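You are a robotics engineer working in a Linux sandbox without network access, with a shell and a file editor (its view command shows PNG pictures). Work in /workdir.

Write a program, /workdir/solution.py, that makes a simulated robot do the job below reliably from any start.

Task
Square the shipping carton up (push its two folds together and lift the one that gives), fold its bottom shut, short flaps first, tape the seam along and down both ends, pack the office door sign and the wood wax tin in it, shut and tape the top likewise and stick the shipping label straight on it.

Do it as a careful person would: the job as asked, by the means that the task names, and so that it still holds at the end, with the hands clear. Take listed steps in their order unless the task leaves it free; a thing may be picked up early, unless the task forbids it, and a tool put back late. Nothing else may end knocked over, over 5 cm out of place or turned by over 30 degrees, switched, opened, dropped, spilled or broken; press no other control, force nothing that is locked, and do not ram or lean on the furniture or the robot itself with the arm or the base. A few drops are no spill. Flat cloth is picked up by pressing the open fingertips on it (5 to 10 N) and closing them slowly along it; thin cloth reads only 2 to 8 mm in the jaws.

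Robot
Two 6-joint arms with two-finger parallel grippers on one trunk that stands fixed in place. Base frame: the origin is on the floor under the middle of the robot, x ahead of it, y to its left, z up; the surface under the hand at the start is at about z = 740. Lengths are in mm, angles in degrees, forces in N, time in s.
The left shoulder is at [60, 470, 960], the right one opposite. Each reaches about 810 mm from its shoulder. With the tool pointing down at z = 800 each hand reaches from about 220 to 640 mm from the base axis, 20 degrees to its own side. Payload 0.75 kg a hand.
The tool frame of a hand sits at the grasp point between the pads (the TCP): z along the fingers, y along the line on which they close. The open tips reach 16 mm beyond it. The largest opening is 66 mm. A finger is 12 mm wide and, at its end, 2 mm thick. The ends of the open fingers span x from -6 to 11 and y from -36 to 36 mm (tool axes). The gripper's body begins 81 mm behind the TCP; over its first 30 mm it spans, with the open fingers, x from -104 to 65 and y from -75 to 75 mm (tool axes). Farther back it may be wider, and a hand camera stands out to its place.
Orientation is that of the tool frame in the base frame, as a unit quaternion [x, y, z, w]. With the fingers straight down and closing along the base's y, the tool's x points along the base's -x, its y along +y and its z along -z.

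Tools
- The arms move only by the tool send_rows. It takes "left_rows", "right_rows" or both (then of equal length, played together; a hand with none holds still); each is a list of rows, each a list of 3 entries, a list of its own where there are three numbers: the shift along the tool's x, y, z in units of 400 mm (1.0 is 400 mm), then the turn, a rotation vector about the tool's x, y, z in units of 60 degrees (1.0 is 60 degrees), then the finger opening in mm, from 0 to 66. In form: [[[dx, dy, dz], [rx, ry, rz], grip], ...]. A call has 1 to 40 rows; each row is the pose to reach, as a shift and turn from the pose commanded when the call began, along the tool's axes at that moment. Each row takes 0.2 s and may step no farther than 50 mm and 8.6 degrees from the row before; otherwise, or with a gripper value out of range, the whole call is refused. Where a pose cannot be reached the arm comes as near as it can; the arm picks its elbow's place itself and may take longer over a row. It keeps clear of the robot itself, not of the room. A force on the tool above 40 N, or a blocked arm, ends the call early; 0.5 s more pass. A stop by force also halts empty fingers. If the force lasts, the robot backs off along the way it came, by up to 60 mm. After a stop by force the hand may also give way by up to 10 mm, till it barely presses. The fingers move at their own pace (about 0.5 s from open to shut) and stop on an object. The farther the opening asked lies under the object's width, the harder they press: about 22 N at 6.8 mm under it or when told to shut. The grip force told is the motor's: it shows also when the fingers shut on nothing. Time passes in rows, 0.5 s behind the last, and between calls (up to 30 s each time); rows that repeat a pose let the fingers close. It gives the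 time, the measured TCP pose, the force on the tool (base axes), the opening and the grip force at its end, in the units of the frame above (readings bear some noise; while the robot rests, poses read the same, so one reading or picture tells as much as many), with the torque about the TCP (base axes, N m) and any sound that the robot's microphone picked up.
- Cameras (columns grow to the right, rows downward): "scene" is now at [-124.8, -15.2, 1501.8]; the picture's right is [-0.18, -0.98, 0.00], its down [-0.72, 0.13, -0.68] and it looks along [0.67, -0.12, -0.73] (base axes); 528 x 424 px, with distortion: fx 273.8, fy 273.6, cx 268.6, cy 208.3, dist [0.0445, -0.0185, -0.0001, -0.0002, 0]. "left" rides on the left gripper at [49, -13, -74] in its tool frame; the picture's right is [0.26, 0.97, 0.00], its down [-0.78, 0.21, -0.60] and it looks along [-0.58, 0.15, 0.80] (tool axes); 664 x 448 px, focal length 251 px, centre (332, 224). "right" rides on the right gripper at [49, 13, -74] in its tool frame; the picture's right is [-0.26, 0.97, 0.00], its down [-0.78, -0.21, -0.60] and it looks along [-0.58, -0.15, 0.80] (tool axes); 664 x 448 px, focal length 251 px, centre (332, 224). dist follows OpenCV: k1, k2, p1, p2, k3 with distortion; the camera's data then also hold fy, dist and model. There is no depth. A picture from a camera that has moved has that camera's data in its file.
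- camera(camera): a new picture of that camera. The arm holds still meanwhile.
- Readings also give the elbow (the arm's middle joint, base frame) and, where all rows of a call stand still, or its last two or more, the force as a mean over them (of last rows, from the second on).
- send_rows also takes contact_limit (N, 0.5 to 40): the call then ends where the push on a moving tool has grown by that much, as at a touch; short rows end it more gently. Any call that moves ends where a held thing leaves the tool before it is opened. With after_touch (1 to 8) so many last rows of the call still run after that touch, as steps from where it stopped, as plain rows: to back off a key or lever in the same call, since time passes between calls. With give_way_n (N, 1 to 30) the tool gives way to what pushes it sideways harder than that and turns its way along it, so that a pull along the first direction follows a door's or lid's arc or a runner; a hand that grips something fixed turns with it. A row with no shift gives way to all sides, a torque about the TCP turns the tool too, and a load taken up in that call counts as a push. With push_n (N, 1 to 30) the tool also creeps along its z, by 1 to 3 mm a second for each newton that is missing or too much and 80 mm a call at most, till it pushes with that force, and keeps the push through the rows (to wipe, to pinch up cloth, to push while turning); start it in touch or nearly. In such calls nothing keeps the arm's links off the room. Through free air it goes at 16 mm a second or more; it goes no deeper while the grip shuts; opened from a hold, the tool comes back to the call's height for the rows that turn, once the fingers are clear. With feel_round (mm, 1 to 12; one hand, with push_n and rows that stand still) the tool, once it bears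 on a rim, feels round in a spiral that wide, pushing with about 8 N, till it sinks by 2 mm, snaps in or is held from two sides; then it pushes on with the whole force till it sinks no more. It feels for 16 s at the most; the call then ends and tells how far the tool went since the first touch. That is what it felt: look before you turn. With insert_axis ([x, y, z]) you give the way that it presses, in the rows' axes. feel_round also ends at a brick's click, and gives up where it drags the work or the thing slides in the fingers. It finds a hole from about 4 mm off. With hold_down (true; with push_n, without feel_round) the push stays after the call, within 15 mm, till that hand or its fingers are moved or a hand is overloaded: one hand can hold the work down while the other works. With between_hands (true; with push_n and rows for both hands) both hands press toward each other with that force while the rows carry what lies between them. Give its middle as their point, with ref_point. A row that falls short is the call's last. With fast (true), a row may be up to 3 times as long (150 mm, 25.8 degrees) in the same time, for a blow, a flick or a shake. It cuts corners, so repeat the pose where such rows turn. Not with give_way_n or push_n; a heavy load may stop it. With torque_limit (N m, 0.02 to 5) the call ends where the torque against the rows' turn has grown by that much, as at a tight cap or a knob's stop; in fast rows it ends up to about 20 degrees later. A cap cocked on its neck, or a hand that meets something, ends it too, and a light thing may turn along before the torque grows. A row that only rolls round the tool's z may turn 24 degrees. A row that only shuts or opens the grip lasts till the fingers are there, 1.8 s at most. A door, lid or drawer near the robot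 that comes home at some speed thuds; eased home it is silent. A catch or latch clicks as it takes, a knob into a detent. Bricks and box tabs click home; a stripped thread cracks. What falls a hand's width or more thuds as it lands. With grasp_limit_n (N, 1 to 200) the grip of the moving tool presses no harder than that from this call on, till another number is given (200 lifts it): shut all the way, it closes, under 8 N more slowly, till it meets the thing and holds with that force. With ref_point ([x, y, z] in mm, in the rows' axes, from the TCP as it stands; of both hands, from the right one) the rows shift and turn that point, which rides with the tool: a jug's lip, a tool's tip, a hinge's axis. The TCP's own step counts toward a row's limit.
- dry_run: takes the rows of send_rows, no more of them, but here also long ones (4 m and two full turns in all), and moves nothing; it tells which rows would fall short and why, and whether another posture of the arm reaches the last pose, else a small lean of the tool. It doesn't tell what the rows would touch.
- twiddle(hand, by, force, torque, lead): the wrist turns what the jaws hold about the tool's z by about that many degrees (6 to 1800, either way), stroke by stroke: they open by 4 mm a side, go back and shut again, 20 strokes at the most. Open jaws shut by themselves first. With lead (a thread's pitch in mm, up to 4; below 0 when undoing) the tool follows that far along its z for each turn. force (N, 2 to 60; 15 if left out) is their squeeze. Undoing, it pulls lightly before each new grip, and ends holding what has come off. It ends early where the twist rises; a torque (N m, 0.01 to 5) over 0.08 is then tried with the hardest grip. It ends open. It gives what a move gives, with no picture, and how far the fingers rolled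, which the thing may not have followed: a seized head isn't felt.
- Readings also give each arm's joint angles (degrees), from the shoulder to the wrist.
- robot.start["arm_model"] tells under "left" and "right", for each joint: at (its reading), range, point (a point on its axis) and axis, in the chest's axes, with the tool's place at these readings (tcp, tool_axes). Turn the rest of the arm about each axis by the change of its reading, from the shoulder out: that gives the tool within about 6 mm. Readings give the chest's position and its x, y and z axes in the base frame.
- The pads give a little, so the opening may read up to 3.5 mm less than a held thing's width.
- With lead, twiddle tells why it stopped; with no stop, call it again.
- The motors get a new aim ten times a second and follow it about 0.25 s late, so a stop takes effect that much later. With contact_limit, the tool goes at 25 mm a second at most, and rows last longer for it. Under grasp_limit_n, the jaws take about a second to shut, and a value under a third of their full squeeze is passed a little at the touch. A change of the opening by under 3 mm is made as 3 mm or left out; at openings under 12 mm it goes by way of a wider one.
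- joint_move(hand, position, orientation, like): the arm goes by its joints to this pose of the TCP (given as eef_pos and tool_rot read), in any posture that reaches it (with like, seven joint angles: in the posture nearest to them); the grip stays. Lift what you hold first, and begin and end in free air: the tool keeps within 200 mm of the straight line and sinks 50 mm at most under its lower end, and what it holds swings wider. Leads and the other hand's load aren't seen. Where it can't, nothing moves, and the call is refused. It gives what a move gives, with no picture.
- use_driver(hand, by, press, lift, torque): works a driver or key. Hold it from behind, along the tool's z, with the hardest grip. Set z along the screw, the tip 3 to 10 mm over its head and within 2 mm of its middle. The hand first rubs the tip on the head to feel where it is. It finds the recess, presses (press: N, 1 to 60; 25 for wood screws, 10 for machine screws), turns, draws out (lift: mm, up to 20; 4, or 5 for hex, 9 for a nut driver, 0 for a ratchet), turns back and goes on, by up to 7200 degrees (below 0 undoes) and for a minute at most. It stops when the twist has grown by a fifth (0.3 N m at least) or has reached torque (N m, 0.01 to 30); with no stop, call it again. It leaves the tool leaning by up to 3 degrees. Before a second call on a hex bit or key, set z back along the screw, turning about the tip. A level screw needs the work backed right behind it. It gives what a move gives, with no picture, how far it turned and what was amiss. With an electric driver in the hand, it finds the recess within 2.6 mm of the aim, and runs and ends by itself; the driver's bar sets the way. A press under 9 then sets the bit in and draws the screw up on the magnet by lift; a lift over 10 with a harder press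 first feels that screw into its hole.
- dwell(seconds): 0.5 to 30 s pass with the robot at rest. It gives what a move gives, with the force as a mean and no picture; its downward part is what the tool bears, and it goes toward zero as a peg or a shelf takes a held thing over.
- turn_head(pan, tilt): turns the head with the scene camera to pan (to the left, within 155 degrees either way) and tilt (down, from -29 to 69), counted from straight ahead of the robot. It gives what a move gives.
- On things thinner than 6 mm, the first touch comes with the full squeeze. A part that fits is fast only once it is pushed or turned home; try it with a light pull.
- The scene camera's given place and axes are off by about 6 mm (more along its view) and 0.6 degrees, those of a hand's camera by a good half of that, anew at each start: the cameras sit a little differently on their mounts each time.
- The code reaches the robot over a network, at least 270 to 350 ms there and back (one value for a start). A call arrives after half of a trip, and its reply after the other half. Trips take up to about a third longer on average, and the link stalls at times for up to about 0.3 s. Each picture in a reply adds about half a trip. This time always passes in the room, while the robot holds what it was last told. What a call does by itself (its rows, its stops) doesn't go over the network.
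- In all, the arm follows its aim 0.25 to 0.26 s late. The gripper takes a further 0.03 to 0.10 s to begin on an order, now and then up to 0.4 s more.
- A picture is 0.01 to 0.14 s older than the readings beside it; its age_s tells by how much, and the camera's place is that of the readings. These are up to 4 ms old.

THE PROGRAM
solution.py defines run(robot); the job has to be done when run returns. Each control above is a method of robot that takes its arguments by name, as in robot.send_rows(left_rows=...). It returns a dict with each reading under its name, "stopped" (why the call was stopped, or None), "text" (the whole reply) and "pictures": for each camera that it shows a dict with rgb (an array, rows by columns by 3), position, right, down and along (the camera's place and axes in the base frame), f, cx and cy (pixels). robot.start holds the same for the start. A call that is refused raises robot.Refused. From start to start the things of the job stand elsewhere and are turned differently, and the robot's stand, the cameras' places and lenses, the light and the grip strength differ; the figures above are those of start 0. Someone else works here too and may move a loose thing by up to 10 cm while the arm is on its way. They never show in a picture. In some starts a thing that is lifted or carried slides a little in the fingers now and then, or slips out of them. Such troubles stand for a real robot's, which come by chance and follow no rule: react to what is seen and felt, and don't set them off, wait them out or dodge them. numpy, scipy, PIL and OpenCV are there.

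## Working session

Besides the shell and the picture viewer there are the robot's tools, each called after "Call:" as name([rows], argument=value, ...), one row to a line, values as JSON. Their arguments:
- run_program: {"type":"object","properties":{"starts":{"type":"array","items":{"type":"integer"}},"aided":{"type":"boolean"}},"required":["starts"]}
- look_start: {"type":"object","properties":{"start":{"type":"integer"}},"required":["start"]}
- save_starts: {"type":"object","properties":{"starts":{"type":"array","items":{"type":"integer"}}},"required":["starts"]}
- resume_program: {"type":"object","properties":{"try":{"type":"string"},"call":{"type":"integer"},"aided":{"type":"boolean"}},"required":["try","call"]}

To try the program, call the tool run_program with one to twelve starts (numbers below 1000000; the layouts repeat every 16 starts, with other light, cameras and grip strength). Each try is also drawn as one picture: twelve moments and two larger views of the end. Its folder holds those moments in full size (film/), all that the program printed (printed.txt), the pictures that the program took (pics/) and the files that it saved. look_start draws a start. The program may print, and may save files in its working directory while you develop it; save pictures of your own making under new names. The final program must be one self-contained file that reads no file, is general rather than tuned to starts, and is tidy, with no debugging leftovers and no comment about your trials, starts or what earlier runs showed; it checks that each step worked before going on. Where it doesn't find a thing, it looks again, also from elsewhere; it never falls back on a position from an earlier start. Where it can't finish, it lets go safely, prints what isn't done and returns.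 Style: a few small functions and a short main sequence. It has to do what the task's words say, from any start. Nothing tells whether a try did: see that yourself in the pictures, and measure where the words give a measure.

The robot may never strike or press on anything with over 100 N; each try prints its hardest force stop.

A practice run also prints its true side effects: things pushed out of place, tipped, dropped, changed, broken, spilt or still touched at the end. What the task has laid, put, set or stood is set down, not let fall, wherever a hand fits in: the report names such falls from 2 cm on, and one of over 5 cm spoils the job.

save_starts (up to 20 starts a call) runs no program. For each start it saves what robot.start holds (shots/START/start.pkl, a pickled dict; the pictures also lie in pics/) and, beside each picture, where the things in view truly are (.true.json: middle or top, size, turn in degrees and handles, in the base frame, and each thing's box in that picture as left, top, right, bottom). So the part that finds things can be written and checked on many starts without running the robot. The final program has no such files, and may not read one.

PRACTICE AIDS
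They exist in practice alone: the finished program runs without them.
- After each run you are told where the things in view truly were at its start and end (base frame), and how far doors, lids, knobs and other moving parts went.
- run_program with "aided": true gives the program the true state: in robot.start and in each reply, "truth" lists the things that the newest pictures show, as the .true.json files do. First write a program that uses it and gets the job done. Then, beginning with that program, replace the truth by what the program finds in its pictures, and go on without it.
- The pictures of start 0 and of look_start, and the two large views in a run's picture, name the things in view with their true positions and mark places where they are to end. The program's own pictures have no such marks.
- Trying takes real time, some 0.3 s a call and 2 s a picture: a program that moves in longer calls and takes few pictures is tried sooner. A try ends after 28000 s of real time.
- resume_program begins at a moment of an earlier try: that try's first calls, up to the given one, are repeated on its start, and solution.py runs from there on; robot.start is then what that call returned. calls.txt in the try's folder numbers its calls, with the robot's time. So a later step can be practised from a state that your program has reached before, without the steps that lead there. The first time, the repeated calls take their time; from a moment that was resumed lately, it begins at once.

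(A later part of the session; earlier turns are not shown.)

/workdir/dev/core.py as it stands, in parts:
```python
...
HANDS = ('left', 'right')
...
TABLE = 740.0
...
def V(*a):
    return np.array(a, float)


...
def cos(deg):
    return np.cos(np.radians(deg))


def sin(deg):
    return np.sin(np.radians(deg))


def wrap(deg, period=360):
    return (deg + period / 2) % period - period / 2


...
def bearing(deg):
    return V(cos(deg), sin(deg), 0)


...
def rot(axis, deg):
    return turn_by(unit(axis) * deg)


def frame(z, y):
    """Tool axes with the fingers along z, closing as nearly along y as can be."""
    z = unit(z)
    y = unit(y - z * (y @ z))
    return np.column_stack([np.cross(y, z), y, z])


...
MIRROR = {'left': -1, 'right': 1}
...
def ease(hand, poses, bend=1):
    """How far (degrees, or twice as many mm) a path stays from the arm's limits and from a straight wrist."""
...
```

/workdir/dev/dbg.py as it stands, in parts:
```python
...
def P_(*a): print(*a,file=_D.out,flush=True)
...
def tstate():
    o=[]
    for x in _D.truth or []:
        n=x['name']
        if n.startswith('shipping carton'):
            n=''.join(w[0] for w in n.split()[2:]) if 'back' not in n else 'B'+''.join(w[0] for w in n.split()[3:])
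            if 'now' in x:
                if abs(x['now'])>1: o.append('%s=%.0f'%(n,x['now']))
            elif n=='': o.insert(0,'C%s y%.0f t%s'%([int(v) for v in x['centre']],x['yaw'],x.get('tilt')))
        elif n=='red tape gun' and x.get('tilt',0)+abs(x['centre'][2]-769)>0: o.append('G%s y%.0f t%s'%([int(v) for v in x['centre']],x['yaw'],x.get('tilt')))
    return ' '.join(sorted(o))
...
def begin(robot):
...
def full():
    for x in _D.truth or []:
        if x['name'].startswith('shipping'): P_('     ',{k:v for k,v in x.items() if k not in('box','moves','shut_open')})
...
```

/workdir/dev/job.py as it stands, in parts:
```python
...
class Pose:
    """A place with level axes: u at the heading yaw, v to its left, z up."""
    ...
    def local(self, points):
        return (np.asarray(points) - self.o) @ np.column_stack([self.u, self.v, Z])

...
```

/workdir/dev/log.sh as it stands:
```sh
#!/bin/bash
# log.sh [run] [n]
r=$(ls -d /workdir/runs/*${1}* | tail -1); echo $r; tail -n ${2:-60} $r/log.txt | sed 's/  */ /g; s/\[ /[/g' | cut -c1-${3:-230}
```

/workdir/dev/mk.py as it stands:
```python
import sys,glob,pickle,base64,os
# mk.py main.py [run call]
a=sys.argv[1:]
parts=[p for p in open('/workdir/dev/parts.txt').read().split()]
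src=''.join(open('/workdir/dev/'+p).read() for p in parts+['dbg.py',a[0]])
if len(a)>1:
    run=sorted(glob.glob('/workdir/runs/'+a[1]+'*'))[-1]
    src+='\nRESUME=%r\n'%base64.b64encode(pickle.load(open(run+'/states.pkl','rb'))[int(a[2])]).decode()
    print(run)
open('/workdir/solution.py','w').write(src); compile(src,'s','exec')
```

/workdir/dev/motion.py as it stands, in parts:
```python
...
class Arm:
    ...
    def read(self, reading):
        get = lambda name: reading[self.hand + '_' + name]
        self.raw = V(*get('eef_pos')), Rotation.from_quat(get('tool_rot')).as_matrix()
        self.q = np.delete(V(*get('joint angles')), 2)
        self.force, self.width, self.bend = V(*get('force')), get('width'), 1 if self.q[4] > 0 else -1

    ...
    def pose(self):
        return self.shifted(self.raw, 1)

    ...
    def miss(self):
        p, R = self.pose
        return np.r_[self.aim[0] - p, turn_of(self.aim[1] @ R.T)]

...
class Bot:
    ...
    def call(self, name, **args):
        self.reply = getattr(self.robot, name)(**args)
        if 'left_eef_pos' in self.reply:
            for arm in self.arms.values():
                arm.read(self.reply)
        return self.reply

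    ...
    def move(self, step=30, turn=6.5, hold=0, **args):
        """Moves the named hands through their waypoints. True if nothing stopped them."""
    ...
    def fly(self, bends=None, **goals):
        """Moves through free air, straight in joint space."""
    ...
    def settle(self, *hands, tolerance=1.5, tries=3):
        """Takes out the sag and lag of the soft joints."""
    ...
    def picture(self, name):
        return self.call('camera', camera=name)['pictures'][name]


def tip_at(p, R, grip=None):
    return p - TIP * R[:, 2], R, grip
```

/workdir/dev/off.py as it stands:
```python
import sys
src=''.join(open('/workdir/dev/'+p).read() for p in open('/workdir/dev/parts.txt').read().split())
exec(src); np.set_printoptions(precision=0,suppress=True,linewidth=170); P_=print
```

View /tmp/m.png

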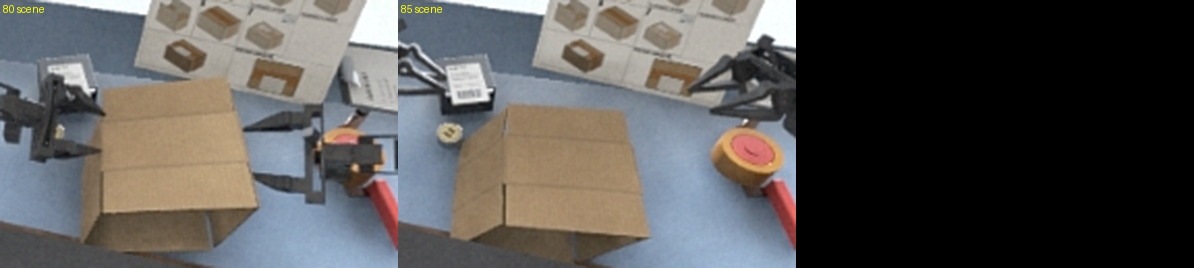

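```bash
cd /workdir; cat >> dev/job.py <<'E'


def stand_up(bot, tube, shift, goal):
    """Pinches the upper long flap at the near end and lets the carton hang from it, that end up."""
    def path(hand, flip, spin):
        def at(t, up=0, back=0, grip=0):
            pitch = 90 * min(1, t / .65)
            axes = rot(Z, tube.yaw + spin * t) @ rot(X, -pitch)
            centre = (tube.o + (goal.o - tube.o) * t) * V(1, 1, 0) + Z * (TABLE + np.interp(t, (0, .2, .55, .8, 1), (77, 150, 172, 150, 140)))
            bend = np.interp(t, (0, .1, 1), (8, 15, 15))
            p = centre + axes @ (V(shift, -50, 75) + rot(X, -bend) @ V(0, -66, 0))
            z = axes @ rot(X, -np.interp(t, (0, .2), (25, 15))) @ Y
            return p + Z * up - z * back, frame(z, np.cross(axes[:, 0], z) * flip), grip
        return [at(0, 70, 70, 60), at(0, -4, 50, 60), at(0, -4, 0, 60), at(0, 4)] + [at(t) for t in np.linspace(0, 1, 16)[1:]]

    turn = wrap(goal.yaw - tube.yaw, 180)
    options = [(h, path(h, flip, spin)) for h in HANDS for flip in (1, -1) for spin in (turn, turn - 180, turn + 180)]
    P_(np.round([ease(*o) for o in options]))
    hand, way = max(options, key=lambda o: ease(*o))
    if bot is None:
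        return
    arm = bot.arms[hand]
    bot.fly(**{hand: way[0]})
    bot.move(**{hand: way[1]})
    bot.settle(hand, tolerance=3, tries=2)
    bot.move(**{hand: way[2]}, step=12)
    bot.picture(hand)
    bot.move(**{hand: way[3]}, hold=3)
    bot.picture(hand)
    bot.move(**{hand: way[4:9]}, step=20, turn=5)
    bot.picture('scene')
    bot.move(**{hand: way[9:]}, step=20, turn=5)
    bot.picture('scene'); full()
    p, R = arm.aim
    level = rot(np.cross(R[:, 2], -Z), 12) @ R
    bot.move(**{hand: (p - Z * (14 - arm.miss()[2]) + (level - R)[:, 2] * 66 * -1, level)}, step=4, turn=2)
    bot.move(**{hand: (None, None, 40)}, hold=2)
    bot.move(**{hand: (arm.aim[0] + Z * 60,)})
E
cat > /tmp/t.py <<'E'
exec(open('/workdir/dev/off.py').read())
for start,goal in ((Pose(355,-99,-92,817),Pose(335,-60,-45,866)),(Pose(330,10,-90,817),Pose(335,-30,-40,866)),(Pose(420,-100,-80,817),Pose(415,-60,-50,866)),(Pose(420,-200,-100,817),Pose(415,-100,-50,866))):
    stand_up(None,start,0,goal)
E
python3 /tmp/t.py
cat > dev/m2.py <<'E'
def run(robot):
    b=begin(robot)
    stand_up(b,Pose(355.5,-99,-92,TABLE+77),13,Pose(345,-60,-45,TABLE+126.5))
    b.picture('scene'); full()
E
python3 dev/mk.py m2.py 022 71
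```

```text
[-12. -15. -17. -50. -50. -17. -50.   6. -50. -19.  14. -50.]
[ -3.  -8.  -4. -50. -50.  -4. -50. -10. -50.  -2. -10.  -2.]
[-21. -21. -21. -21. -21. -21. -50.  -7. -50. -22.  -1.  -7.]
[ -9.  -9.  -9.  -9.  -9.  -9. -50.   5. -50. -21.  20. -50.]
/workdir/runs/022_start9
```

Call:
resume_program(try="022_start9", call=71, aided=true)

```text
start 9: the program ran to its end; ended at 179 s after 17 calls; force stops 0; side effects: none; picture: runs/027_start9/film.png
truly, at the start (base frame, mm): shipping carton middle [415.0, -100.0, 742.0], turned -73.0 degrees; office door sign middle [335.0, 72.0, 752.0], turned 10.0 degrees; shipping carton inside top [373.0, -113.0, 818.0], turned -73.0 degrees; wood wax tin middle [390.0, 204.0, 753.0], turned 66.0 degrees; shipping label middle [545.0, 128.0, 815.0], turned -69.0 degrees; shipping carton left bottom flap middle [324.0, -92.0, 748.0], turned to 0.0 degrees (shut 90.0, open 0.0); shipping carton front bottom flap middle [330.0, -126.0, 742.0], turned to 0.0 degrees (shut 90.0, open 0.0); shipping carton left wall middle [405.0, -67.0, 748.0], turned to 2.0 degrees (shut 90.0, open 0.0); shipping carton back bottom flap middle [374.0, -270.0, 751.0], turned to 0.0 degrees (shut 90.0, open 0.0); shipping carton back wall middle [459.0, -244.0, 751.0], turned to 178.0 degrees (shut 90.0, open 0.0); shipping carton left top flap middle [486.0, -42.0, 748.0], turned to 0.0 degrees (shut 90.0, open 0.0); shipping carton front top flap middle [500.0, -74.0, 742.0], turned to 0.0 degrees (shut 90.0, open 0.0); shipping carton back top flap middle [544.0, -218.0, 751.0], turned to 0.0 degrees (shut 90.0, open 0.0); label feeder middle [569.0, 138.0, 777.0], turned -69.0 degrees; red tape gun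 middle [476.0, -457.0, 769.0], turned 11.0 degrees
truly, at the end (base frame, mm): shipping carton middle [418.0, -23.0, 866.0], turned 135.0 degrees; office door sign middle [333.0, 308.0, 752.0], turned 0.0 degrees; shipping carton inside top [363.0, -77.0, 911.0], turned 135.0 degrees; wood wax tin middle [440.0, 142.0, 753.0], turned 62.0 degrees; shipping label middle [545.0, 128.0, 815.0], turned -69.0 degrees; shipping carton back bottom flap middle [285.0, -102.0, 955.0], turned to -0.9 degrees (shut 90.0, open 0.0); shipping carton right bottom flap middle [274.0, 18.0, 951.0], turned to 0.1 degrees (shut 90.0, open 0.0); shipping carton back wall middle [286.0, -101.0, 866.0], turned to 104.5 degrees (shut 90.0, open 0.0); shipping carton left bottom flap middle [430.0, -142.0, 951.0], turned to 0.0 degrees (shut 90.0, open 0.0); shipping carton front bottom flap middle [418.0, -24.0, 955.0], turned to 0.5 degrees (shut 90.0, open 0.0); shipping carton right wall middle [274.0, 18.0, 866.0], turned to 75.5 degrees (shut 90.0, open 0.0); shipping carton left wall middle [430.0, -142.0, 866.0], turned to 75.5 degrees (shut 90.0, open 0.0); shipping carton back top flap middle [283.0, -104.0, 778.0], turned to -4.8 degrees (shut 90.0, open 0.0); shipping carton right top flap middle [274.0, 18.0, 781.0], turned to -0.0 degrees (shut 90.0, open 0.0); shipping carton left top flap middle [427.0, -136.0, 782.0], turned to 10.3 degrees (shut 90.0, open 0.0); shipping carton front top flap middle [418.0, -23.0, 778.0], turned to -0.6 degrees (shut 90.0, open 0.0)
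truly, parts that move: shipping carton left bottom flap turns from 90 (shut) to 0 (open) degrees: 0 at the start, 0 to 0 on the way, 0 at the end; shipping carton front bottom flap turns from 90 (shut) to 0 (open) degrees: 0 at the start, 0 to 0.5 on the way, 0.5 at the end; shipping carton left wall turns from 90 (shut) to 0 (open) degrees: 2 at the start, 2 to 80 on the way, 75.5 at the end; shipping carton back bottom flap turns from 90 (shut) to 0 (open) degrees: 0 at the start, -10.8 to 0 on the way, -0.9 at the end; shipping carton back wall turns from 90 (shut) to 0 (open) degrees: 178 at the start, 100 to 178 on the way, 104.5 at the end; shipping carton left top flap turns from 90 (shut) to 0 (open) degrees: 0 at the start, 0 to 10.4 on the way, 10.3 at the end; shipping carton front top flap turns from 90 (shut) to 0 (open) degrees: 0 at the start, -0.8 to 0.6 on the way, -0.6 at the end; shipping carton back top flap turns from 90 (shut) to 0 (open) degrees: 0 at the start, -5.7 to 0 on the way, -4.8 at the end
```

```bash
cd /workdir; dev/log.sh 027 75 210 | grep -v pic | sed "s/'shipping carton//" | grep -v "flap'\|label" ; python3 dev/show.py - - 3 .6
```

```text
/workdir/runs/027_start9
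[-7. -17. -23. -7. -50. -23. -50. 7. -50. -19. 17. -50.]
#72 152s R[221 -164 943] e[0 -4 -5][-1 1 0] F[0 -2 1] w59.7 Btf=-6 Bw=100 C[356, -86, 742] y-92 t0 ltf=10 lw=80 rw=80
#73 155s R[177 -110 993] e[1 -4 -7][-1 1 0] F[1 -2 1] w59.7 Btf=-6 Bw=100 C[356, -86, 742] y-92 t0 ltf=10 lw=80 rw=80
#74 156s R[192 -107 915] e[-2 0 -3][-1 0 0] F[0 1 1] w59.7 Btf=-6 Bw=100 C[356, -86, 742] y-92 t0 ltf=10 lw=80 rw=80
#75 157s R[195 -107 915] e[1 -1 -3][-1 0 0] F[0 1 -1] w59.7 Btf=-6 Bw=100 C[356, -86, 742] y-92 t0 ltf=10 lw=80 rw=80
#76 158s R[196 -107 916] e[1 0 -3][-1 0 0] F[-1 2 -1] w59.7 Btf=-6 Bw=100 C[356, -86, 742] y-92 t0 ltf=10 lw=80 rw=80
#77 160s R[239 -107 901] e[-1 1 4][0 0 0] F[0 1 1] w59.7 Btf=-6 Bw=100 C[356, -86, 742] y-92 t0 ltf=10 lw=80 rw=80
#79 162s R[240 -108 904] e[0 0 -1][-1 -1 0] F[0 0 0] w6.1 Bbf=-11 Btf=-6 Bw=102 C[361, -84, 742] y-93 t0 ltf=10 lw=78 rw=78
#81 167s R[334 -85 1041] e[0 1 -3][-1 0 1] F[-3 -4 -3] w2.7 Bbf=-2 Btf=-6 Bw=104 C[313, -14, 864] y-136 t60 ltf=10 lw=76 rw=76
#83 173s R[271 -120 991] e[0 -4 -2][0 1 0] F[-2 -3 -2] w2.7 Bbf=-2 Btf=-6 Bw=104 C[419, -28, 903] y135 t101 ltf=10 lw=76 rw=76
 {'name': ', 'centre': [419.0, -29.0, 903.0], 'size': [220.0, 101.0, 4.0], 'yaw': 135.0, 'tilt': 101, 'foot_top_z': [850.0, 956.0]}
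 {'name':  inside', 'top': [361.0, -89.0, 932.0], 'size': [208.0, 138.0], 'yaw': 135.0}
 {'name':  back wall', 'centre': [290.0, -106.0, 876.0], 'axis': [-0.12, -0.15, 0.98], 'pivot': [213.0, -28.0, 879.0], 'now': 104.4}
 {'name':  right wall', 'centre': [275.0, 11.0, 892.0], 'axis': [-0.12, -0.15, 0.98], 'pivot': [340.0, 47.0, 905.0], 'now': 75.6}
 {'name':  left wall', 'centre': [434.0, -146.0, 887.0], 'axis': [-0.12, -0.15, 0.98], 'pivot': [369.0, -182.0, 873.0], 'now': 75.6}
#85 176s R[278 -106 986] e[-2 0 1][0 0 0] F[-2 -2 2] w2.7 Btf=-5 Bw=104 C[415, -26, 873] y136 t92 ltf=10 lw=76 rw=76
#86 178s R[280 -106 985] e[-1 0 1][0 0 0] F[-1 -1 0] w39.5 Btf=-5 Bw=104 C[418, -23, 866] y135 t90 ltf=10 lw=76 rw=76
#87 179s R[280 -105 1036] e[-1 1 -9][-1 1 0] F[-1 -1 -2] w39.5 Btf=-5 Bw=104 C[418, -23, 866] y135 t90 ltf=10 lw=76 rw=76
 {'name': ', 'centre': [418.0, -23.0, 866.0], 'size': [220.0, 101.0, 4.0], 'yaw': 135.0, 'tilt': 90, 'foot_top_z': [816.0, 917.0]}
 {'name':  inside', 'top': [363.0, -77.0, 911.0], 'size': [208.0, 138.0], 'yaw': 135.0}
 {'name':  back wall', 'centre': [286.0, -101.0, 866.0], 'axis': [0.0, 0.0, 1.0], 'pivot': [210.0, -22.0, 866.0], 'now': 104.5}
 {'name':  right wall', 'centre': [274.0, 18.0, 866.0], 'axis': [0.0, 0.0, 1.0], 'pivot': [340.0, 54.0, 866.0], 'now': 75.5}
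 {'name':  left wall', 'centre': [430.0, -142.0, 866.0], 'axis': [0.0, 0.0, 1.0], 'pivot': [364.0, -178.0, 866.0], 'now': 75.5}
/workdir/runs/027_start9 5
```

View /tmp/m.png

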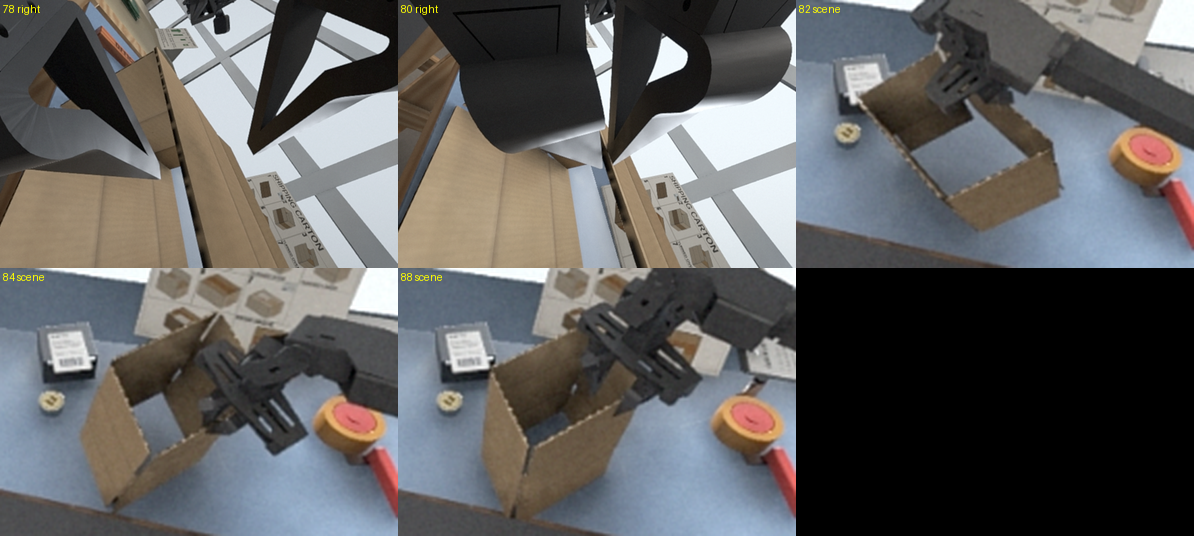

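```bash
cd /workdir; cat >> dev/job.py <<'E'


def true_up(bot, box, angle, goal, over):
    """Pinches both short flaps, bends the carton past square and back, and sets it down at the goal."""
    def at(place, angle, z, grip):
        w = bearing(place.yaw + angle)
        return {h: (place(112 * MIRROR[h], 0, z) - w * 45 * MIRROR[h], frame(-Z, np.cross(w, Z) * flips[h]), grip) for h in HANDS}

    def path(*stations):
        return {h: [at(*s)[h] for s in stations] for h in HANDS}

    z = 100
    options = {}
    for flip in (1, -1):
        flips = dict.fromkeys(HANDS, flip)
        options[flip] = {h: ease(h, p) for h, p in path((box, angle, z + 60, 0), (goal, 90, z, 0), (goal, over, z, 0)).items()}
    P_(options)
    flips = {h: max(options, key=lambda f: options[f][h]) for h in HANDS}
    bot.fly(**at(box, angle, z + 70, 50))
    bot.move(**at(box, angle, z, 50))
    bot.settle(*HANDS, tolerance=4, tries=1)
    bot.move(**at(box, angle, z, 0), hold=3)
    bot.move(**path((box, angle, z + 10, 0), (goal, 90, z + 10, 0)), step=10, turn=4)
    for a in np.arange(110, over + 1, 10):
        bot.move(**at(goal, a, z + 10, 0), turn=4)
    bot.picture('scene')
    bot.move(**path(*[(goal, a, z + 10, 0) for a in np.linspace(over, 90, 8)], (goal, 90, z, 0)), step=5, turn=4)
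    bot.move(**at(goal, 90, z, 40), hold=2)
    bot.move(**at(goal, 90, z + 70, 40))
E
cat > dev/m2.py <<'E'
def run(robot):
    b=begin(robot)
    true_up(b,Pose(352,-62,-45,TABLE+126.5),75.5,Pose(345,-60,-45,TABLE+126.5),160)
    b.picture('scene'); b.call('dwell',seconds=10); b.picture('scene'); full()
E
python3 dev/mk.py m2.py 027 87; tail -3 runs/027_start9/calls.txt
```

```text
/workdir/runs/027_start9
86 177.6 s send_rows
87 178.8 s send_rows
88 179.2 s camera
```

Call:
resume_program(try="027_start9", call=87, aided=true)

```text
start 9: the program ran to its end; ended at 224 s after 19 calls; force stops 0; side effects: none; picture: runs/028_start9/film.png
truly, at the start (base frame, mm): shipping carton middle [415.0, -100.0, 742.0], turned -73.0 degrees; office door sign middle [335.0, 72.0, 752.0], turned 10.0 degrees; shipping carton inside top [373.0, -113.0, 818.0], turned -73.0 degrees; wood wax tin middle [390.0, 204.0, 753.0], turned 66.0 degrees; shipping label middle [545.0, 128.0, 815.0], turned -69.0 degrees; shipping carton left bottom flap middle [324.0, -92.0, 748.0], turned to 0.0 degrees (shut 90.0, open 0.0); shipping carton front bottom flap middle [330.0, -126.0, 742.0], turned to 0.0 degrees (shut 90.0, open 0.0); shipping carton left wall middle [405.0, -67.0, 748.0], turned to 2.0 degrees (shut 90.0, open 0.0); shipping carton back bottom flap middle [374.0, -270.0, 751.0], turned to 0.0 degrees (shut 90.0, open 0.0); shipping carton back wall middle [459.0, -244.0, 751.0], turned to 178.0 degrees (shut 90.0, open 0.0); shipping carton left top flap middle [486.0, -42.0, 748.0], turned to 0.0 degrees (shut 90.0, open 0.0); shipping carton front top flap middle [500.0, -74.0, 742.0], turned to 0.0 degrees (shut 90.0, open 0.0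); shipping carton back top flap middle [544.0, -218.0, 751.0], turned to 0.0 degrees (shut 90.0, open 0.0); label feeder middle [569.0, 138.0, 777.0], turned -69.0 degrees; red tape gun middle [476.0, -457.0, 769.0], turned 11.0 degrees
truly, at the end (base frame, mm): shipping carton middle [401.0, 0.0, 866.0], turned 138.0 degrees; office door sign middle [333.0, 308.0, 752.0], turned 0.0 degrees; shipping carton inside top [350.0, -57.0, 911.0], turned 138.0 degrees; wood wax tin middle [440.0, 142.0, 753.0], turned 62.0 degrees; shipping label middle [545.0, 128.0, 815.0], turned -69.0 degrees; shipping carton left bottom flap middle [429.0, -128.0, 951.0], turned to 1.1 degrees (shut 90.0, open 0.0); shipping carton right bottom flap middle [262.0, 21.0, 951.0], turned to -1.1 degrees (shut 90.0, open 0.0); shipping carton back bottom flap middle [291.0, -109.0, 955.0], turned to -1.4 degrees (shut 90.0, open 0.0); shipping carton front bottom flap middle [401.0, 1.0, 955.0], turned to -1.4 degrees (shut 90.0, open 0.0); shipping carton left wall middle [430.0, -129.0, 866.0], turned to 86.6 degrees (shut 90.0, open 0.0); shipping carton right wall middle [263.0, 21.0, 866.0], turned to 86.6 degrees (shut 90.0, open 0.0); shipping carton back wall middle [292.0, -108.0, 866.0], turned to 93.4 degrees (shut 90.0, open 0.0); shipping carton left top flap middle [425.0, -124.0, 782.0], turned to 9.2 degrees (shut 90.0, open 0.0); shipping carton right top flap middle [263.0, 21.0, 781.0], turned to -0.0 degrees (shut 90.0, open 0.0); shipping carton back top flap middle [290.0, -111.0, 778.0], turned to -5.1 degrees (shut 90.0, open 0.0); shipping carton front top flap middle [401.0, 1.0, 778.0], turned to -0.7 degrees (shut 90.0, open 0.0)
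truly, parts that move: shipping carton left bottom flap turns from 90 (shut) to 0 (open) degrees: 0 at the start, -1.1 to 1.2 on the way, 1.1 at the end; shipping carton front bottom flap turns from 90 (shut) to 0 (open) degrees: 0 at the start, -4.3 to 0.5 on the way, -1.4 at the end; shipping carton left wall turns from 90 (shut) to 0 (open) degrees: 2 at the start, 2 to 135 on the way, 86.6 at the end; shipping carton back bottom flap turns from 90 (shut) to 0 (open) degrees: 0 at the start, -10.8 to 0.8 on the way, -1.4 at the end; shipping carton back wall turns from 90 (shut) to 0 (open) degrees: 178 at the start, 45 to 178 on the way, 93.4 at the end; shipping carton left top flap turns from 90 (shut) to 0 (open) degrees: 0 at the start, 0 to 10.4 on the way, 9.2 at the end; shipping carton front top flap turns from 90 (shut) to 0 (open) degrees: 0 at the start, -0.8 to 0.6 on the way, -0.7 at the end; shipping carton back top flap turns from 90 (shut) to 0 (open) degrees: 0 at the start, -5.7 to 0 on the way, -5.1 at the end
```

```bash
cd /workdir; dev/log.sh 028 75 210 | sed "s/'shipping carton//" | grep -v "flap'\|label" ; python3 dev/show.py - - 3 .6
```

```text
/workdir/runs/028_start9
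{1: {'left': 18.518515725062116, 'right': -50}, -1: {'left': -50, 'right': np.float64(32.83326919983104)}}
#88 183s L[348 145 999] e[-7 3 -7][1 1 0] F[-3 3 0] w49.8 R[333 -128 1039] e[-2 1 -2][0 0 0] F[-3 -3 -1] w49.8 Btf=-5 Bw=104 C[417, -15, 866] y137 t90 ltf=10 lw=76 rw=76
#89 187s L[307 43 1031] e[-5 3 -6][1 1 0] F[-2 6 -3] w49.8 R[391 -163 1035] e[-1 1 -1][0 0 0] F[-4 -3 -2] w49.8 Btf=-5 Bw=104 C[417, -15, 866] y137 t90 ltf=10 lw=76 rw=76
#90 189s L[308 42 960] e[-4 2 -7][1 1 0] F[2 -3 0] w49.8 R[392 -163 970] e[0 1 3][1 0 0] F[0 0 2] w49.8 Btf=-5 Bw=104 C[417, -15, 866] y137 t90 ltf=10 lw=76 rw=76
#91 190s L[308 41 960] e[-4 1 -6][1 1 0] F[-2 2 0] w49.8 Btf=-5 Bw=104 C[417, -15, 866] y137 t90 ltf=10 lw=76 rw=76
#92 192s L[308 40 962] e[-4 0 -5][1 1 0] F[-1 3 -1] w2.7 R[392 -163 968] e[0 1 2][1 0 0] F[-1 0 3] w2.7 Btf=-5 Bw=105 C[421, -21, 867] y136 t90 ltf=10 lw=75 rw=75
#93 194s L[296 50 968] e[-1 -1 -9][1 1 -1] F[3 -5 0] w2.7 R[394 -169 969] e[1 2 -7][0 1 0] F[3 3 0] w2.7 Btf=-5 Bw=92 C[403, -4, 869] y136 t90 ltf=10 lw=88 rw=88
#94 196s L[283 59 970] e[-2 -1 -7][1 1 -1] F[4 -5 0] w2.7 R[404 -182 971] e[-1 -2 -6][0 1 0] F[-2 -2 -2] w2.7 Btf=-5 Bw=71 C[379, 10, 871] y135 t90 ltf=10 lw=109 rw=109
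#95 197s L[275 61 970] e[-3 -2 -7][1 1 -1] F[2 -4 0] w2.7 R[411 -183 974] e[-2 0 -3][0 1 0] F[-2 -1 -1] w2.7 Btf=-5 Bw=62 C[367, 15, 873] y136 t90 ltf=10 lw=118 rw=118
#96 198s L[267 62 970] e[-3 -2 -7][1 0 -1] F[3 -6 0] w2.7 R[418 -184 974] e[-2 0 -3][0 1 0] F[-4 -2 -2] w2.7 Bbf=-3 Btf=-5 Bw=52 C[353, 18, 873] y135 t90 ltf=10 lw=128 rw=128
#97 200s L[257 60 970] e[-5 -4 -7][1 0 -2] F[3 -8 0] w2.7 R[425 -184 973] e[-3 0 -3][0 1 -1] F[-4 0 -2] w2.7 Bbf=-5 Btf=-5 Bw=45 C[340, 17, 874] y137 t90 fbf=-2 ltf=9 lw=135 rw=135
#98 202s L[248 57 971] e[-6 -6 -6][0 0 -2] F[0 -6 -2] w3.8 R[431 -176 974] e[-5 7 -3][1 1 0] F[-4 2 -3] w4.2 Bbf=-6 Btf=-5 Bw=45 C[334, 20, 875] y140 t91 fbf=-3 ltf=9 lw=135 rw=135
#99 203s L[240 53 971] e[-7 -7 -5][0 0 -2] F[2 -10 -1] w5.3 R[435 -170 974] e[-8 10 -2][1 1 -1] F[-5 3 -2] w5.7 Bbf=-6 Btf=-5 Bw=45 C[327, 21, 875] y144 t91 fbf=-4 lbf=-1 ltf=9 lw=135 rbf=1 rw=135
#100 pic scene Bbf=-6 Btf=-5 Bw=45 C[327, 21, 875] y144 t91 fbf=-4 lbf=-1 ltf=9 lw=135 rbf=1 rw=135
#101 209s L[294 49 974] e[-4 -2 7][0 0 0] F[-1 1 4] w2.7 R[393 -169 968] e[0 2 2][1 0 0] F[2 3 7] w2.7 Bbf=-2 Btf=-5 Bw=93 C[402, -2, 873] y137 t91 fbf=-2 lbf=1 ltf=9 lw=87 rbf=-3 rw=87
#102 211s L[294 49 970] e[-4 -2 4][0 0 0] F[-1 1 1] w39.5 R[392 -169 967] e[0 2 1][1 0 0] F[0 1 1] w39.5 Bbf=-1 Btf=-5 Bw=93 C[401, 0, 866] y138 t90 fbf=-1 lbf=1 ltf=9 lw=87 rbf=-1 rw=87
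#103 212s L[293 50 1036] e[-4 -1 -1][0 0 0] F[-3 4 -2] w39.5 R[392 -169 1024] e[0 2 -12][-1 2 0] F[1 -1 -1] w39.5 Bbf=-1 Btf=-5 Bw=93 C[401, 0, 866] y138 t90 fbf=-1 lbf=1 ltf=9 lw=87 rbf=-1 rw=87
#104 pic scene Bbf=-1 Btf=-5 Bw=93 C[401, 0, 866] y138 t90 fbf=-1 lbf=1 ltf=9 lw=87 rbf=-1 rw=87
#106 pic scene Bbf=-1 Btf=-5 Bw=93 C[401, 0, 866] y138 t90 fbf=-1 lbf=1 ltf=9 lw=87 rbf=-1 rw=87
 {'name': ', 'centre': [401.0, 0.0, 866.0], 'size': [220.0, 101.0, 4.0], 'yaw': 138.0, 'tilt': 90, 'foot_top_z': [816.0, 917.0]}
 {'name':  inside', 'top': [350.0, -57.0, 911.0], 'size': [208.0, 138.0], 'yaw': 138.0}
 {'name':  left wall', 'centre': [430.0, -129.0, 866.0], 'axis': [0.0, 0.0, 1.0], 'pivot': [375.0, -180.0, 866.0], 'now': 86.6}
 {'name':  right wall', 'centre': [263.0, 21.0, 866.0], 'axis': [0.0, 0.0, 1.0], 'pivot': [317.0, 72.0, 866.0], 'now': 86.6}
 {'name':  back wall', 'centre': [292.0, -108.0, 866.0], 'axis': [0.0, 0.0, 1.0], 'pivot': [211.0, -33.0, 866.0], 'now': 93.4}
/workdir/runs/028_start9 3
```

```bash
cd /workdir; cat > dev/m2.py <<'E'
def run(robot):
    b=begin(robot); box=Pose(346,-54,-42,TABLE+126.5); fl={'left':1,'right':-1}
    def at(u,z): return {h:tip_at(box(u*MIRROR[h],0,47+z),frame(-Z,box.u*fl[h]),0) for h in HANDS}
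    def arc(a,r): return at(112-r*sin(a)+5*cos(a),r*cos(a)+4*sin(a))
    b.move(**at(135,120)); b.move(**at(135,55)); b.settle(*HANDS)
    for a,r in ((0,55),(15,55),(30,55),(45,55),(60,50),(75,50),(90,45),(105,40)): b.move(**arc(a,r),step=8)
    b.picture('scene')
    b.move(**at(75,90)); b.call('dwell',seconds=3); b.picture('scene')
    for a,r in ((45,55),(70,50),(90,45),(105,40),(120,38),(135,36)): b.move(**arc(a,r),step=8)
    b.picture('left')
    b.move(**at(85,90)); b.call('dwell',seconds=3); b.picture('scene')
E
python3 dev/mk.py m2.py 028 103
```

```text
/workdir/runs/028_start9
```

Call:
resume_program(try="028_start9", call=103, aided=true)

```text
start 9: the program ran to its end; ended at 250 s after 27 calls; force stops 0; side effects: none; picture: runs/029_start9/film.png
truly, at the start (base frame, mm): shipping carton middle [415.0, -100.0, 742.0], turned -73.0 degrees; office door sign middle [335.0, 72.0, 752.0], turned 10.0 degrees; shipping carton inside top [373.0, -113.0, 818.0], turned -73.0 degrees; wood wax tin middle [390.0, 204.0, 753.0], turned 66.0 degrees; shipping label middle [545.0, 128.0, 815.0], turned -69.0 degrees; shipping carton left bottom flap middle [324.0, -92.0, 748.0], turned to 0.0 degrees (shut 90.0, open 0.0); shipping carton front bottom flap middle [330.0, -126.0, 742.0], turned to 0.0 degrees (shut 90.0, open 0.0); shipping carton left wall middle [405.0, -67.0, 748.0], turned to 2.0 degrees (shut 90.0, open 0.0); shipping carton back bottom flap middle [374.0, -270.0, 751.0], turned to 0.0 degrees (shut 90.0, open 0.0); shipping carton back wall middle [459.0, -244.0, 751.0], turned to 178.0 degrees (shut 90.0, open 0.0); shipping carton left top flap middle [486.0, -42.0, 748.0], turned to 0.0 degrees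 (shut 90.0, open 0.0); shipping carton front top flap middle [500.0, -74.0, 742.0], turned to 0.0 degrees (shut 90.0, open 0.0); shipping carton back top flap middle [544.0, -218.0, 751.0], turned to 0.0 degrees (shut 90.0, open 0.0); label feeder middle [569.0, 138.0, 777.0], turned -69.0 degrees; red tape gun middle [476.0, -457.0, 769.0], turned 11.0 degrees
truly, at the end (base frame, mm): shipping carton middle [398.0, 1.0, 866.0], turned 136.0 degrees; office door sign middle [333.0, 308.0, 752.0], turned 0.0 degrees; shipping carton inside top [345.0, -55.0, 911.0], turned 136.0 degrees; wood wax tin middle [440.0, 142.0, 753.0], turned 62.0 degrees; shipping label middle [545.0, 128.0, 815.0], turned -69.0 degrees; shipping carton left bottom flap middle [405.0, -112.0, 939.0], turned to 47.9 degrees (shut 90.0, open 0.0); shipping carton right bottom flap middle [286.0, 1.0, 935.0], turned to 55.0 degrees (shut 90.0, open 0.0); shipping carton front bottom flap middle [399.0, 1.0, 955.0], turned to -1.4 degrees (shut 90.0, open 0.0); shipping carton back bottom flap middle [291.0, -110.0, 955.0], turned to -1.3 degrees (shut 90.0, open 0.0); shipping carton left wall middle [426.0, -132.0, 866.0], turned to 89.5 degrees (shut 90.0, open 0.0); shipping carton right wall middle [264.0, 23.0, 866.0], turned to 89.5 degrees (shut 90.0, open 0.0); shipping carton back wall middle [292.0, -110.0, 866.0], turned to 90.5 degrees (shut 90.0, open 0.0); shipping carton left top flap middle [422.0, -127.0, 782.0], turned to 9.2 degrees (shut 90.0, open 0.0); shipping carton right top flap middle [264.0, 23.0, 781.0], turned to -0.0 degrees (shut 90.0, open 0.0); shipping carton front top flap middle [398.0, 1.0, 778.0], turned to 0.5 degrees (shut 90.0, open 0.0); shipping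 carton back top flap middle [289.0, -112.0, 778.0], turned to -5.8 degrees (shut 90.0, open 0.0)
truly, parts that move: shipping carton left bottom flap turns from 90 (shut) to 0 (open) degrees: 0 at the start, -1.1 to 93.3 on the way, 47.9 at the end; shipping carton front bottom flap turns from 90 (shut) to 0 (open) degrees: 0 at the start, -4.3 to 0.5 on the way, -1.4 at the end; shipping carton left wall turns from 90 (shut) to 0 (open) degrees: 2 at the start, 2 to 135 on the way, 89.5 at the end; shipping carton back bottom flap turns from 90 (shut) to 0 (open) degrees: 0 at the start, -6.2 to 0.1 on the way, -1.3 at the end; shipping carton back wall turns from 90 (shut) to 0 (open) degrees: 178 at the start, 45 to 178 on the way, 90.5 at the end; shipping carton left top flap turns from 90 (shut) to 0 (open) degrees: 0 at the start, 0 to 10.3 on the way, 9.2 at the end; shipping carton front top flap turns from 90 (shut) to 0 (open) degrees: 0 at the start, -0.8 to 1.1 on the way, 0.5 at the end; shipping carton back top flap turns from 90 (shut) to 0 (open) degrees: 0 at the start, -6.4 to 0 on the way, -5.8 at the end
```

```bash
cd /workdir; dev/log.sh 029 75 230 | sed "s/'shipping carton//; s/ w0.0//g; s/Bw=[0-9]* //; s/ rw=.*//" | grep -v "flap'\|label" ; python3 dev/show.py - - 4 .5
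```

```text
/workdir/runs/029_start9
#104 214s L[246 33 1042] e[0 -3 -8][1 0 -1] F[2 -4 2] R[445 -142 1047] e[-1 2 -3][0 1 0] F[-5 -4 -2] Bbf=-1 Btf=-5 C[401, 0, 866] y138 t90 fbf=-1 lbf=1 ltf=9 lw=87 rbf=-1
#105 215s L[245 35 980] e[0 -1 -4][1 0 0] F[3 -4 0] R[447 -141 972] e[1 3 -12][0 2 0] F[4 5 1] Bbf=-1 Btf=-5 C[401, 0, 866] y138 t90 fbf=-1 lbf=1 ltf=9 lw=87 rbf=-1
#106 216s L[244 35 983] e[-2 -1 -2][1 0 0] F[2 -5 -1] R[446 -143 980] e[0 1 -4][0 0 0] F[4 4 1] Bbf=-1 Btf=-5 C[401, 0, 866] y138 t90 fbf=-1 lbf=1 ltf=9 lw=87 rbf=-1
#107 217s L[244 35 984] e[-1 -1 0][0 0 0] F[2 -4 2] R[446 -145 985] e[-1 0 1][0 0 0] F[5 4 1] Bbf=-1 Btf=-5 C[401, 0, 866] y138 t90 fbf=-1 lbf=1 ltf=9 lw=87 rbf=-1
#108 218s L[244 36 985] e[-1 0 0][0 0 0] F[2 -5 1] Bbf=-1 Btf=-5 C[401, 0, 866] y138 t90 fbf=-1 lbf=1 ltf=9 lw=87 rbf=-1
#109 220s L[255 28 991] e[-4 3 6][-1 0 0] F[-3 5 -2] R[436 -137 985] e[3 -4 1][0 0 0] F[5 4 1] Bbf=-1 Btf=-5 C[401, 0, 866] y138 t90 fbf=-1 lbf=1 ltf=9 lw=87
#110 221s L[264 17 990] e[-6 3 6][-1 0 0] F[-4 7 -1] R[429 -132 985] e[7 -9 1][0 0 0] F[7 4 0] Bbf=-1 Btf=-5 C[401, -1, 867] y138 t90 fbf=-1 lbf=6 ltf=9 lw=86 rbf=8
#111 222s L[273 7 987] e[-7 2 8][-1 0 0] F[-4 8 1] R[422 -126 984] e[10 -12 5][0 -1 -1] F[6 2 1] Bbf=-1 Btf=-4 C[401, -2, 866] y138 t90 fbf=-1 lbf=13 ltf=9 lw=86 rbf=19
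#112 223s L[282 -2 981] e[-7 1 10][-1 0 0] F[-6 7 1] R[414 -117 980] e[11 -12 9][0 -1 -1] F[7 2 5] Bbf=-1 Btf=-4 C[401, -2, 866] y138 t90 fbf=-1 lbf=23 ltf=9 lw=86 rbf=31
#113 225s L[286 -6 970] e[-7 0 12][-1 0 0] F[-4 3 4] R[413 -118 968] e[14 -16 10][0 -2 -1] F[7 -1 5] Bbf=-1 Btf=-4 C[401, -2, 866] y138 t90 fbf=-1 lbf=28 ltf=9 lw=86 rbf=41
#114 226s L[292 -11 959] e[-6 0 13][-1 0 0] F[-4 4 3] R[408 -112 960] e[14 -14 14][0 -2 -1] F[4 0 5] Bbf=-1 Btf=-5 C[401, -1, 866] y138 t90 fbf=-1 lbf=42 ltf=9 lw=86 rbf=53
#115 227s L[293 -12 949] e[-3 -3 15][-2 -1 0] F[1 -4 9] R[406 -110 951] e[10 -11 18][1 -2 -1] F[4 -1 8] Bbf=-2 Btf=-5 C[401, -1, 866] y138 t90 fbf=-1 lbf=55 ltf=9 lw=86 rbf=63
#116 228s L[293 -9 938] e[1 -3 15][-2 -1 0] F[3 -6 10] R[404 -108 944] e[4 -5 21][1 -2 -1] F[1 1 8] Bbf=-3 Btf=-6 C[401, 0, 866] y138 t90 fbf=-2 lbf=67 ltf=9 lw=87 rbf=73
#117 pic scene Bbf=-3 Btf=-6 C[401, 0, 866] y138 t90 fbf=-2 lbf=68 ltf=9 lw=87 rbf=74
#118 230s L[289 -1 1025] e[-2 3 6][-1 0 0] F[-3 6 -3] R[402 -110 1028] e[0 -6 8][0 -1 0] F[-3 -4 -2] Bbf=-1 Btf=-6 C[401, -1, 866] y137 t90 fbf=-2 lbf=33 ltf=9 lw=88 rbf=37
#120 pic scene Bbf=-1 Btf=-6 C[401, -1, 866] y137 t90 fbf=-2 lbf=33 ltf=9 lw=88 rbf=37
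#121 237s L[290 -1 970] e[1 2 -1][0 0 0] F[2 -6 2] R[403 -109 980] e[0 -3 8][0 -1 0] F[2 2 2] Bbf=-1 Btf=-6 C[401, -1, 866] y137 t90 fbf=-2 lbf=34 ltf=9 lw=88 rbf=41
#122 238s L[292 -7 961] e[-4 3 11][-1 0 0] F[-3 6 2] R[402 -108 961] e[7 -10 11][0 -1 0] F[4 0 3] Bbf=-1 Btf=-6 C[401, -1, 866] y137 t90 fbf=-2 lbf=48 ltf=9 lw=88 rbf=50
#123 240s L[294 -9 947] e[-2 0 14][-2 -1 0] F[-1 -1 7] R[405 -110 949] e[9 -11 15][1 -2 -1] F[4 0 4] Bbf=-1 Btf=-6 C[401, -1, 866] y137 t90 fbf=-2 lbf=59 ltf=9 lw=88 rbf=64
#124 241s L[293 -6 929] e[1 -1 6][-1 -1 0] F[3 -8 4] R[403 -108 943] e[4 -6 20][1 -2 -1] F[1 0 7] Bbf=-1 Btf=-6 C[401, -1, 866] y137 t90 fbf=-2 lbf=68 ltf=9 lw=88 rbf=83
#125 242s L[292 -3 921] e[3 -1 7][-1 -1 0] F[5 -7 4] R[402 -106 935] e[-1 -1 21][2 -2 0] F[-1 2 7] Bbf=-1 Btf=-6 C[401, -1, 866] y137 t90 fbf=-2 lbf=82 ltf=9 lw=88 rbf=94
#126 244s L[290 1 914] e[5 -1 7][-2 -1 1] F[5 -9 4] R[402 -106 928] e[-6 4 21][2 -1 1] F[-1 2 7] Bbf=-1 Btf=-6 C[401, 0, 866] y137 t90 fbf=-2 ftf=1 lbf=93 ltf=9 lw=88 rbf=106
#127 pic left Bbf=-1 Btf=-6 C[401, 0, 866] y137 t90 fbf=-2 ftf=1 lbf=93 ltf=9 lw=88 rbf=106
#128 246s L[286 6 1020] e[3 4 0][0 0 1] F[-1 3 -2] R[408 -113 1026] e[-1 -2 7][0 -1 0] F[-3 -3 -2] Bbf=-1 Btf=-6 C[398, 1, 866] y136 t90 fbf=-1 lbf=48 ltf=9 lw=90 rbf=55
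#130 pic scene Bbf=-1 Btf=-6 C[398, 1, 866] y136 t90 fbf=-1 lbf=48 ltf=9 lw=90 rbf=55
/workdir/runs/029_start9 4
```

View /tmp/m.png

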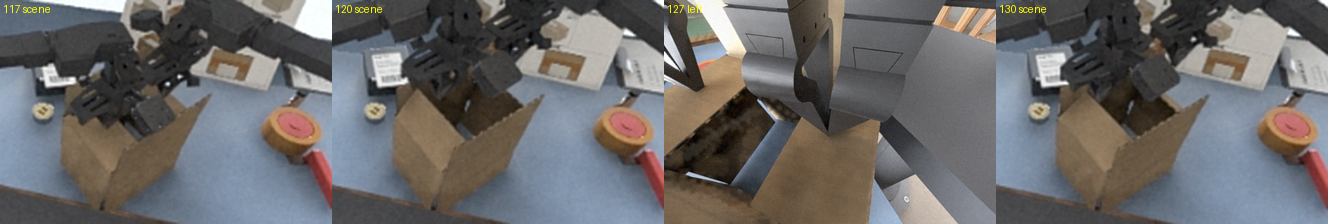

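```bash
cd /workdir; cat > dev/m2.py <<'E'
def run(robot):
    b=begin(robot); box=Pose(345,-55,-44,TABLE+126.5); fl={'left':1,'right':-1}
    def at(u,z): return {h:tip_at(box(u*MIRROR[h],0,47+z),frame(-Z,box.u*fl[h]),0) for h in HANDS}
    def show(): P_('    tips',[box.local(a.pose[0]+16*a.pose[1][:,2])-V(0,0,47) for a in b.arms.values()])
    b.move(**at(70,30),step=10); b.move(**at(70,-10),step=8); show()
    for u,z in ((75,-30),(80,-42),(86,-50),(92,-56),(98,-62)): b.move(**at(u,z),step=6); show()
    b.picture('scene'); b.picture('left')
    b.move(**at(80,60)); b.call('dwell',seconds=3); b.picture('scene')
    b.move(**at(70,-10),step=8); b.move(**at(80,-42),step=8); b.move(**at(98,-62),step=6); show(); b.call('dwell',seconds=20); P_(tstate())
    b.move(**at(80,60)); b.call('dwell',seconds=10); b.picture('scene')
E
python3 dev/mk.py m2.py 029 128
```

```text
/workdir/runs/029_start9
```

Call:
resume_program(try="029_start9", call=128, aided=true)

```text
start 9: the program ran to its end; ended at 305 s after 19 calls; force stops 0; side effects: none; picture: runs/030_start9/film.png
truly, at the start (base frame, mm): shipping carton middle [415.0, -100.0, 742.0], turned -73.0 degrees; office door sign middle [335.0, 72.0, 752.0], turned 10.0 degrees; shipping carton inside top [373.0, -113.0, 818.0], turned -73.0 degrees; wood wax tin middle [390.0, 204.0, 753.0], turned 66.0 degrees; shipping label middle [545.0, 128.0, 815.0], turned -69.0 degrees; shipping carton left bottom flap middle [324.0, -92.0, 748.0], turned to 0.0 degrees (shut 90.0, open 0.0); shipping carton front bottom flap middle [330.0, -126.0, 742.0], turned to 0.0 degrees (shut 90.0, open 0.0); shipping carton left wall middle [405.0, -67.0, 748.0], turned to 2.0 degrees (shut 90.0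, open 0.0); shipping carton back bottom flap middle [374.0, -270.0, 751.0], turned to 0.0 degrees (shut 90.0, open 0.0); shipping carton back wall middle [459.0, -244.0, 751.0], turned to 178.0 degrees (shut 90.0, open 0.0); shipping carton left top flap middle [486.0, -42.0, 748.0], turned to 0.0 degrees (shut 90.0, open 0.0); shipping carton front top flap middle [500.0, -74.0, 742.0], turned to 0.0 degrees (shut 90.0, open 0.0); shipping carton back top flap middle [544.0, -218.0, 751.0], turned to 0.0 degrees (shut 90.0, open 0.0); label feeder middle [569.0, 138.0, 777.0], turned -69.0 degrees; red tape gun middle [476.0, -457.0, 769.0], turned 11.0 degrees
truly, at the end (base frame, mm): shipping carton middle [394.0, 5.0, 866.0], turned 137.0 degrees; office door sign middle [333.0, 308.0, 752.0], turned 0.0 degrees; shipping carton inside top [342.0, -51.0, 911.0], turned 137.0 degrees; wood wax tin middle [440.0, 142.0, 753.0], turned 62.0 degrees; shipping label middle [545.0, 128.0, 815.0], turned -69.0 degrees; shipping carton left bottom flap middle [397.0, -104.0, 910.0], turned to 94.9 degrees (shut 90.0, open 0.0); shipping carton right bottom flap middle [291.0, -2.0, 914.0], turned to 89.1 degrees (shut 90.0, open 0.0); shipping carton front bottom flap middle [394.0, 5.0, 955.0], turned to -0.4 degrees (shut 90.0, open 0.0); shipping carton back bottom flap middle [294.0, -111.0, 955.0], turned to 1.4 degrees (shut 90.0, open 0.0); shipping carton left wall middle [426.0, -129.0, 866.0], turned to 91.9 degrees (shut 90.0, open 0.0); shipping carton right wall middle [262.0, 23.0, 866.0], turned to 91.9 degrees (shut 90.0, open 0.0); shipping carton back wall middle [294.0, -111.0, 866.0], turned to 88.1 degrees (shut 90.0, open 0.0); shipping carton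 left top flap middle [422.0, -125.0, 782.0], turned to 9.2 degrees (shut 90.0, open 0.0); shipping carton right top flap middle [262.0, 23.0, 781.0], turned to -0.0 degrees (shut 90.0, open 0.0); shipping carton back top flap middle [291.0, -114.0, 778.0], turned to -5.6 degrees (shut 90.0, open 0.0); shipping carton front top flap middle [394.0, 5.0, 778.0], turned to 1.1 degrees (shut 90.0, open 0.0)
truly, parts that move: shipping carton left bottom flap turns from 90 (shut) to 0 (open) degrees: 0 at the start, 0 to 156.2 on the way, 94.9 at the end; shipping carton front bottom flap turns from 90 (shut) to 0 (open) degrees: 0 at the start, -1.5 to 0 on the way, -0.4 at the end; shipping carton left wall turns from 90 (shut) to 0 (open) degrees: 2 at the start, 2 to 92 on the way, 91.9 at the end; shipping carton back bottom flap turns from 90 (shut) to 0 (open) degrees: 0 at the start, -2.6 to 1.7 on the way, 1.4 at the end; shipping carton back wall turns from 90 (shut) to 0 (open) degrees: 178 at the start, 88 to 178 on the way, 88.1 at the end; shipping carton left top flap turns from 90 (shut) to 0 (open) degrees: 0 at the start, 0 to 9.2 on the way, 9.2 at the end; shipping carton front top flap turns from 90 (shut) to 0 (open) degrees: 0 at the start, -0.7 to 2.4 on the way, 1.1 at the end; shipping carton back top flap turns from 90 (shut) to 0 (open) degrees: 0 at the start, -6.8 to 0 on the way, -5.6 at the end
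```

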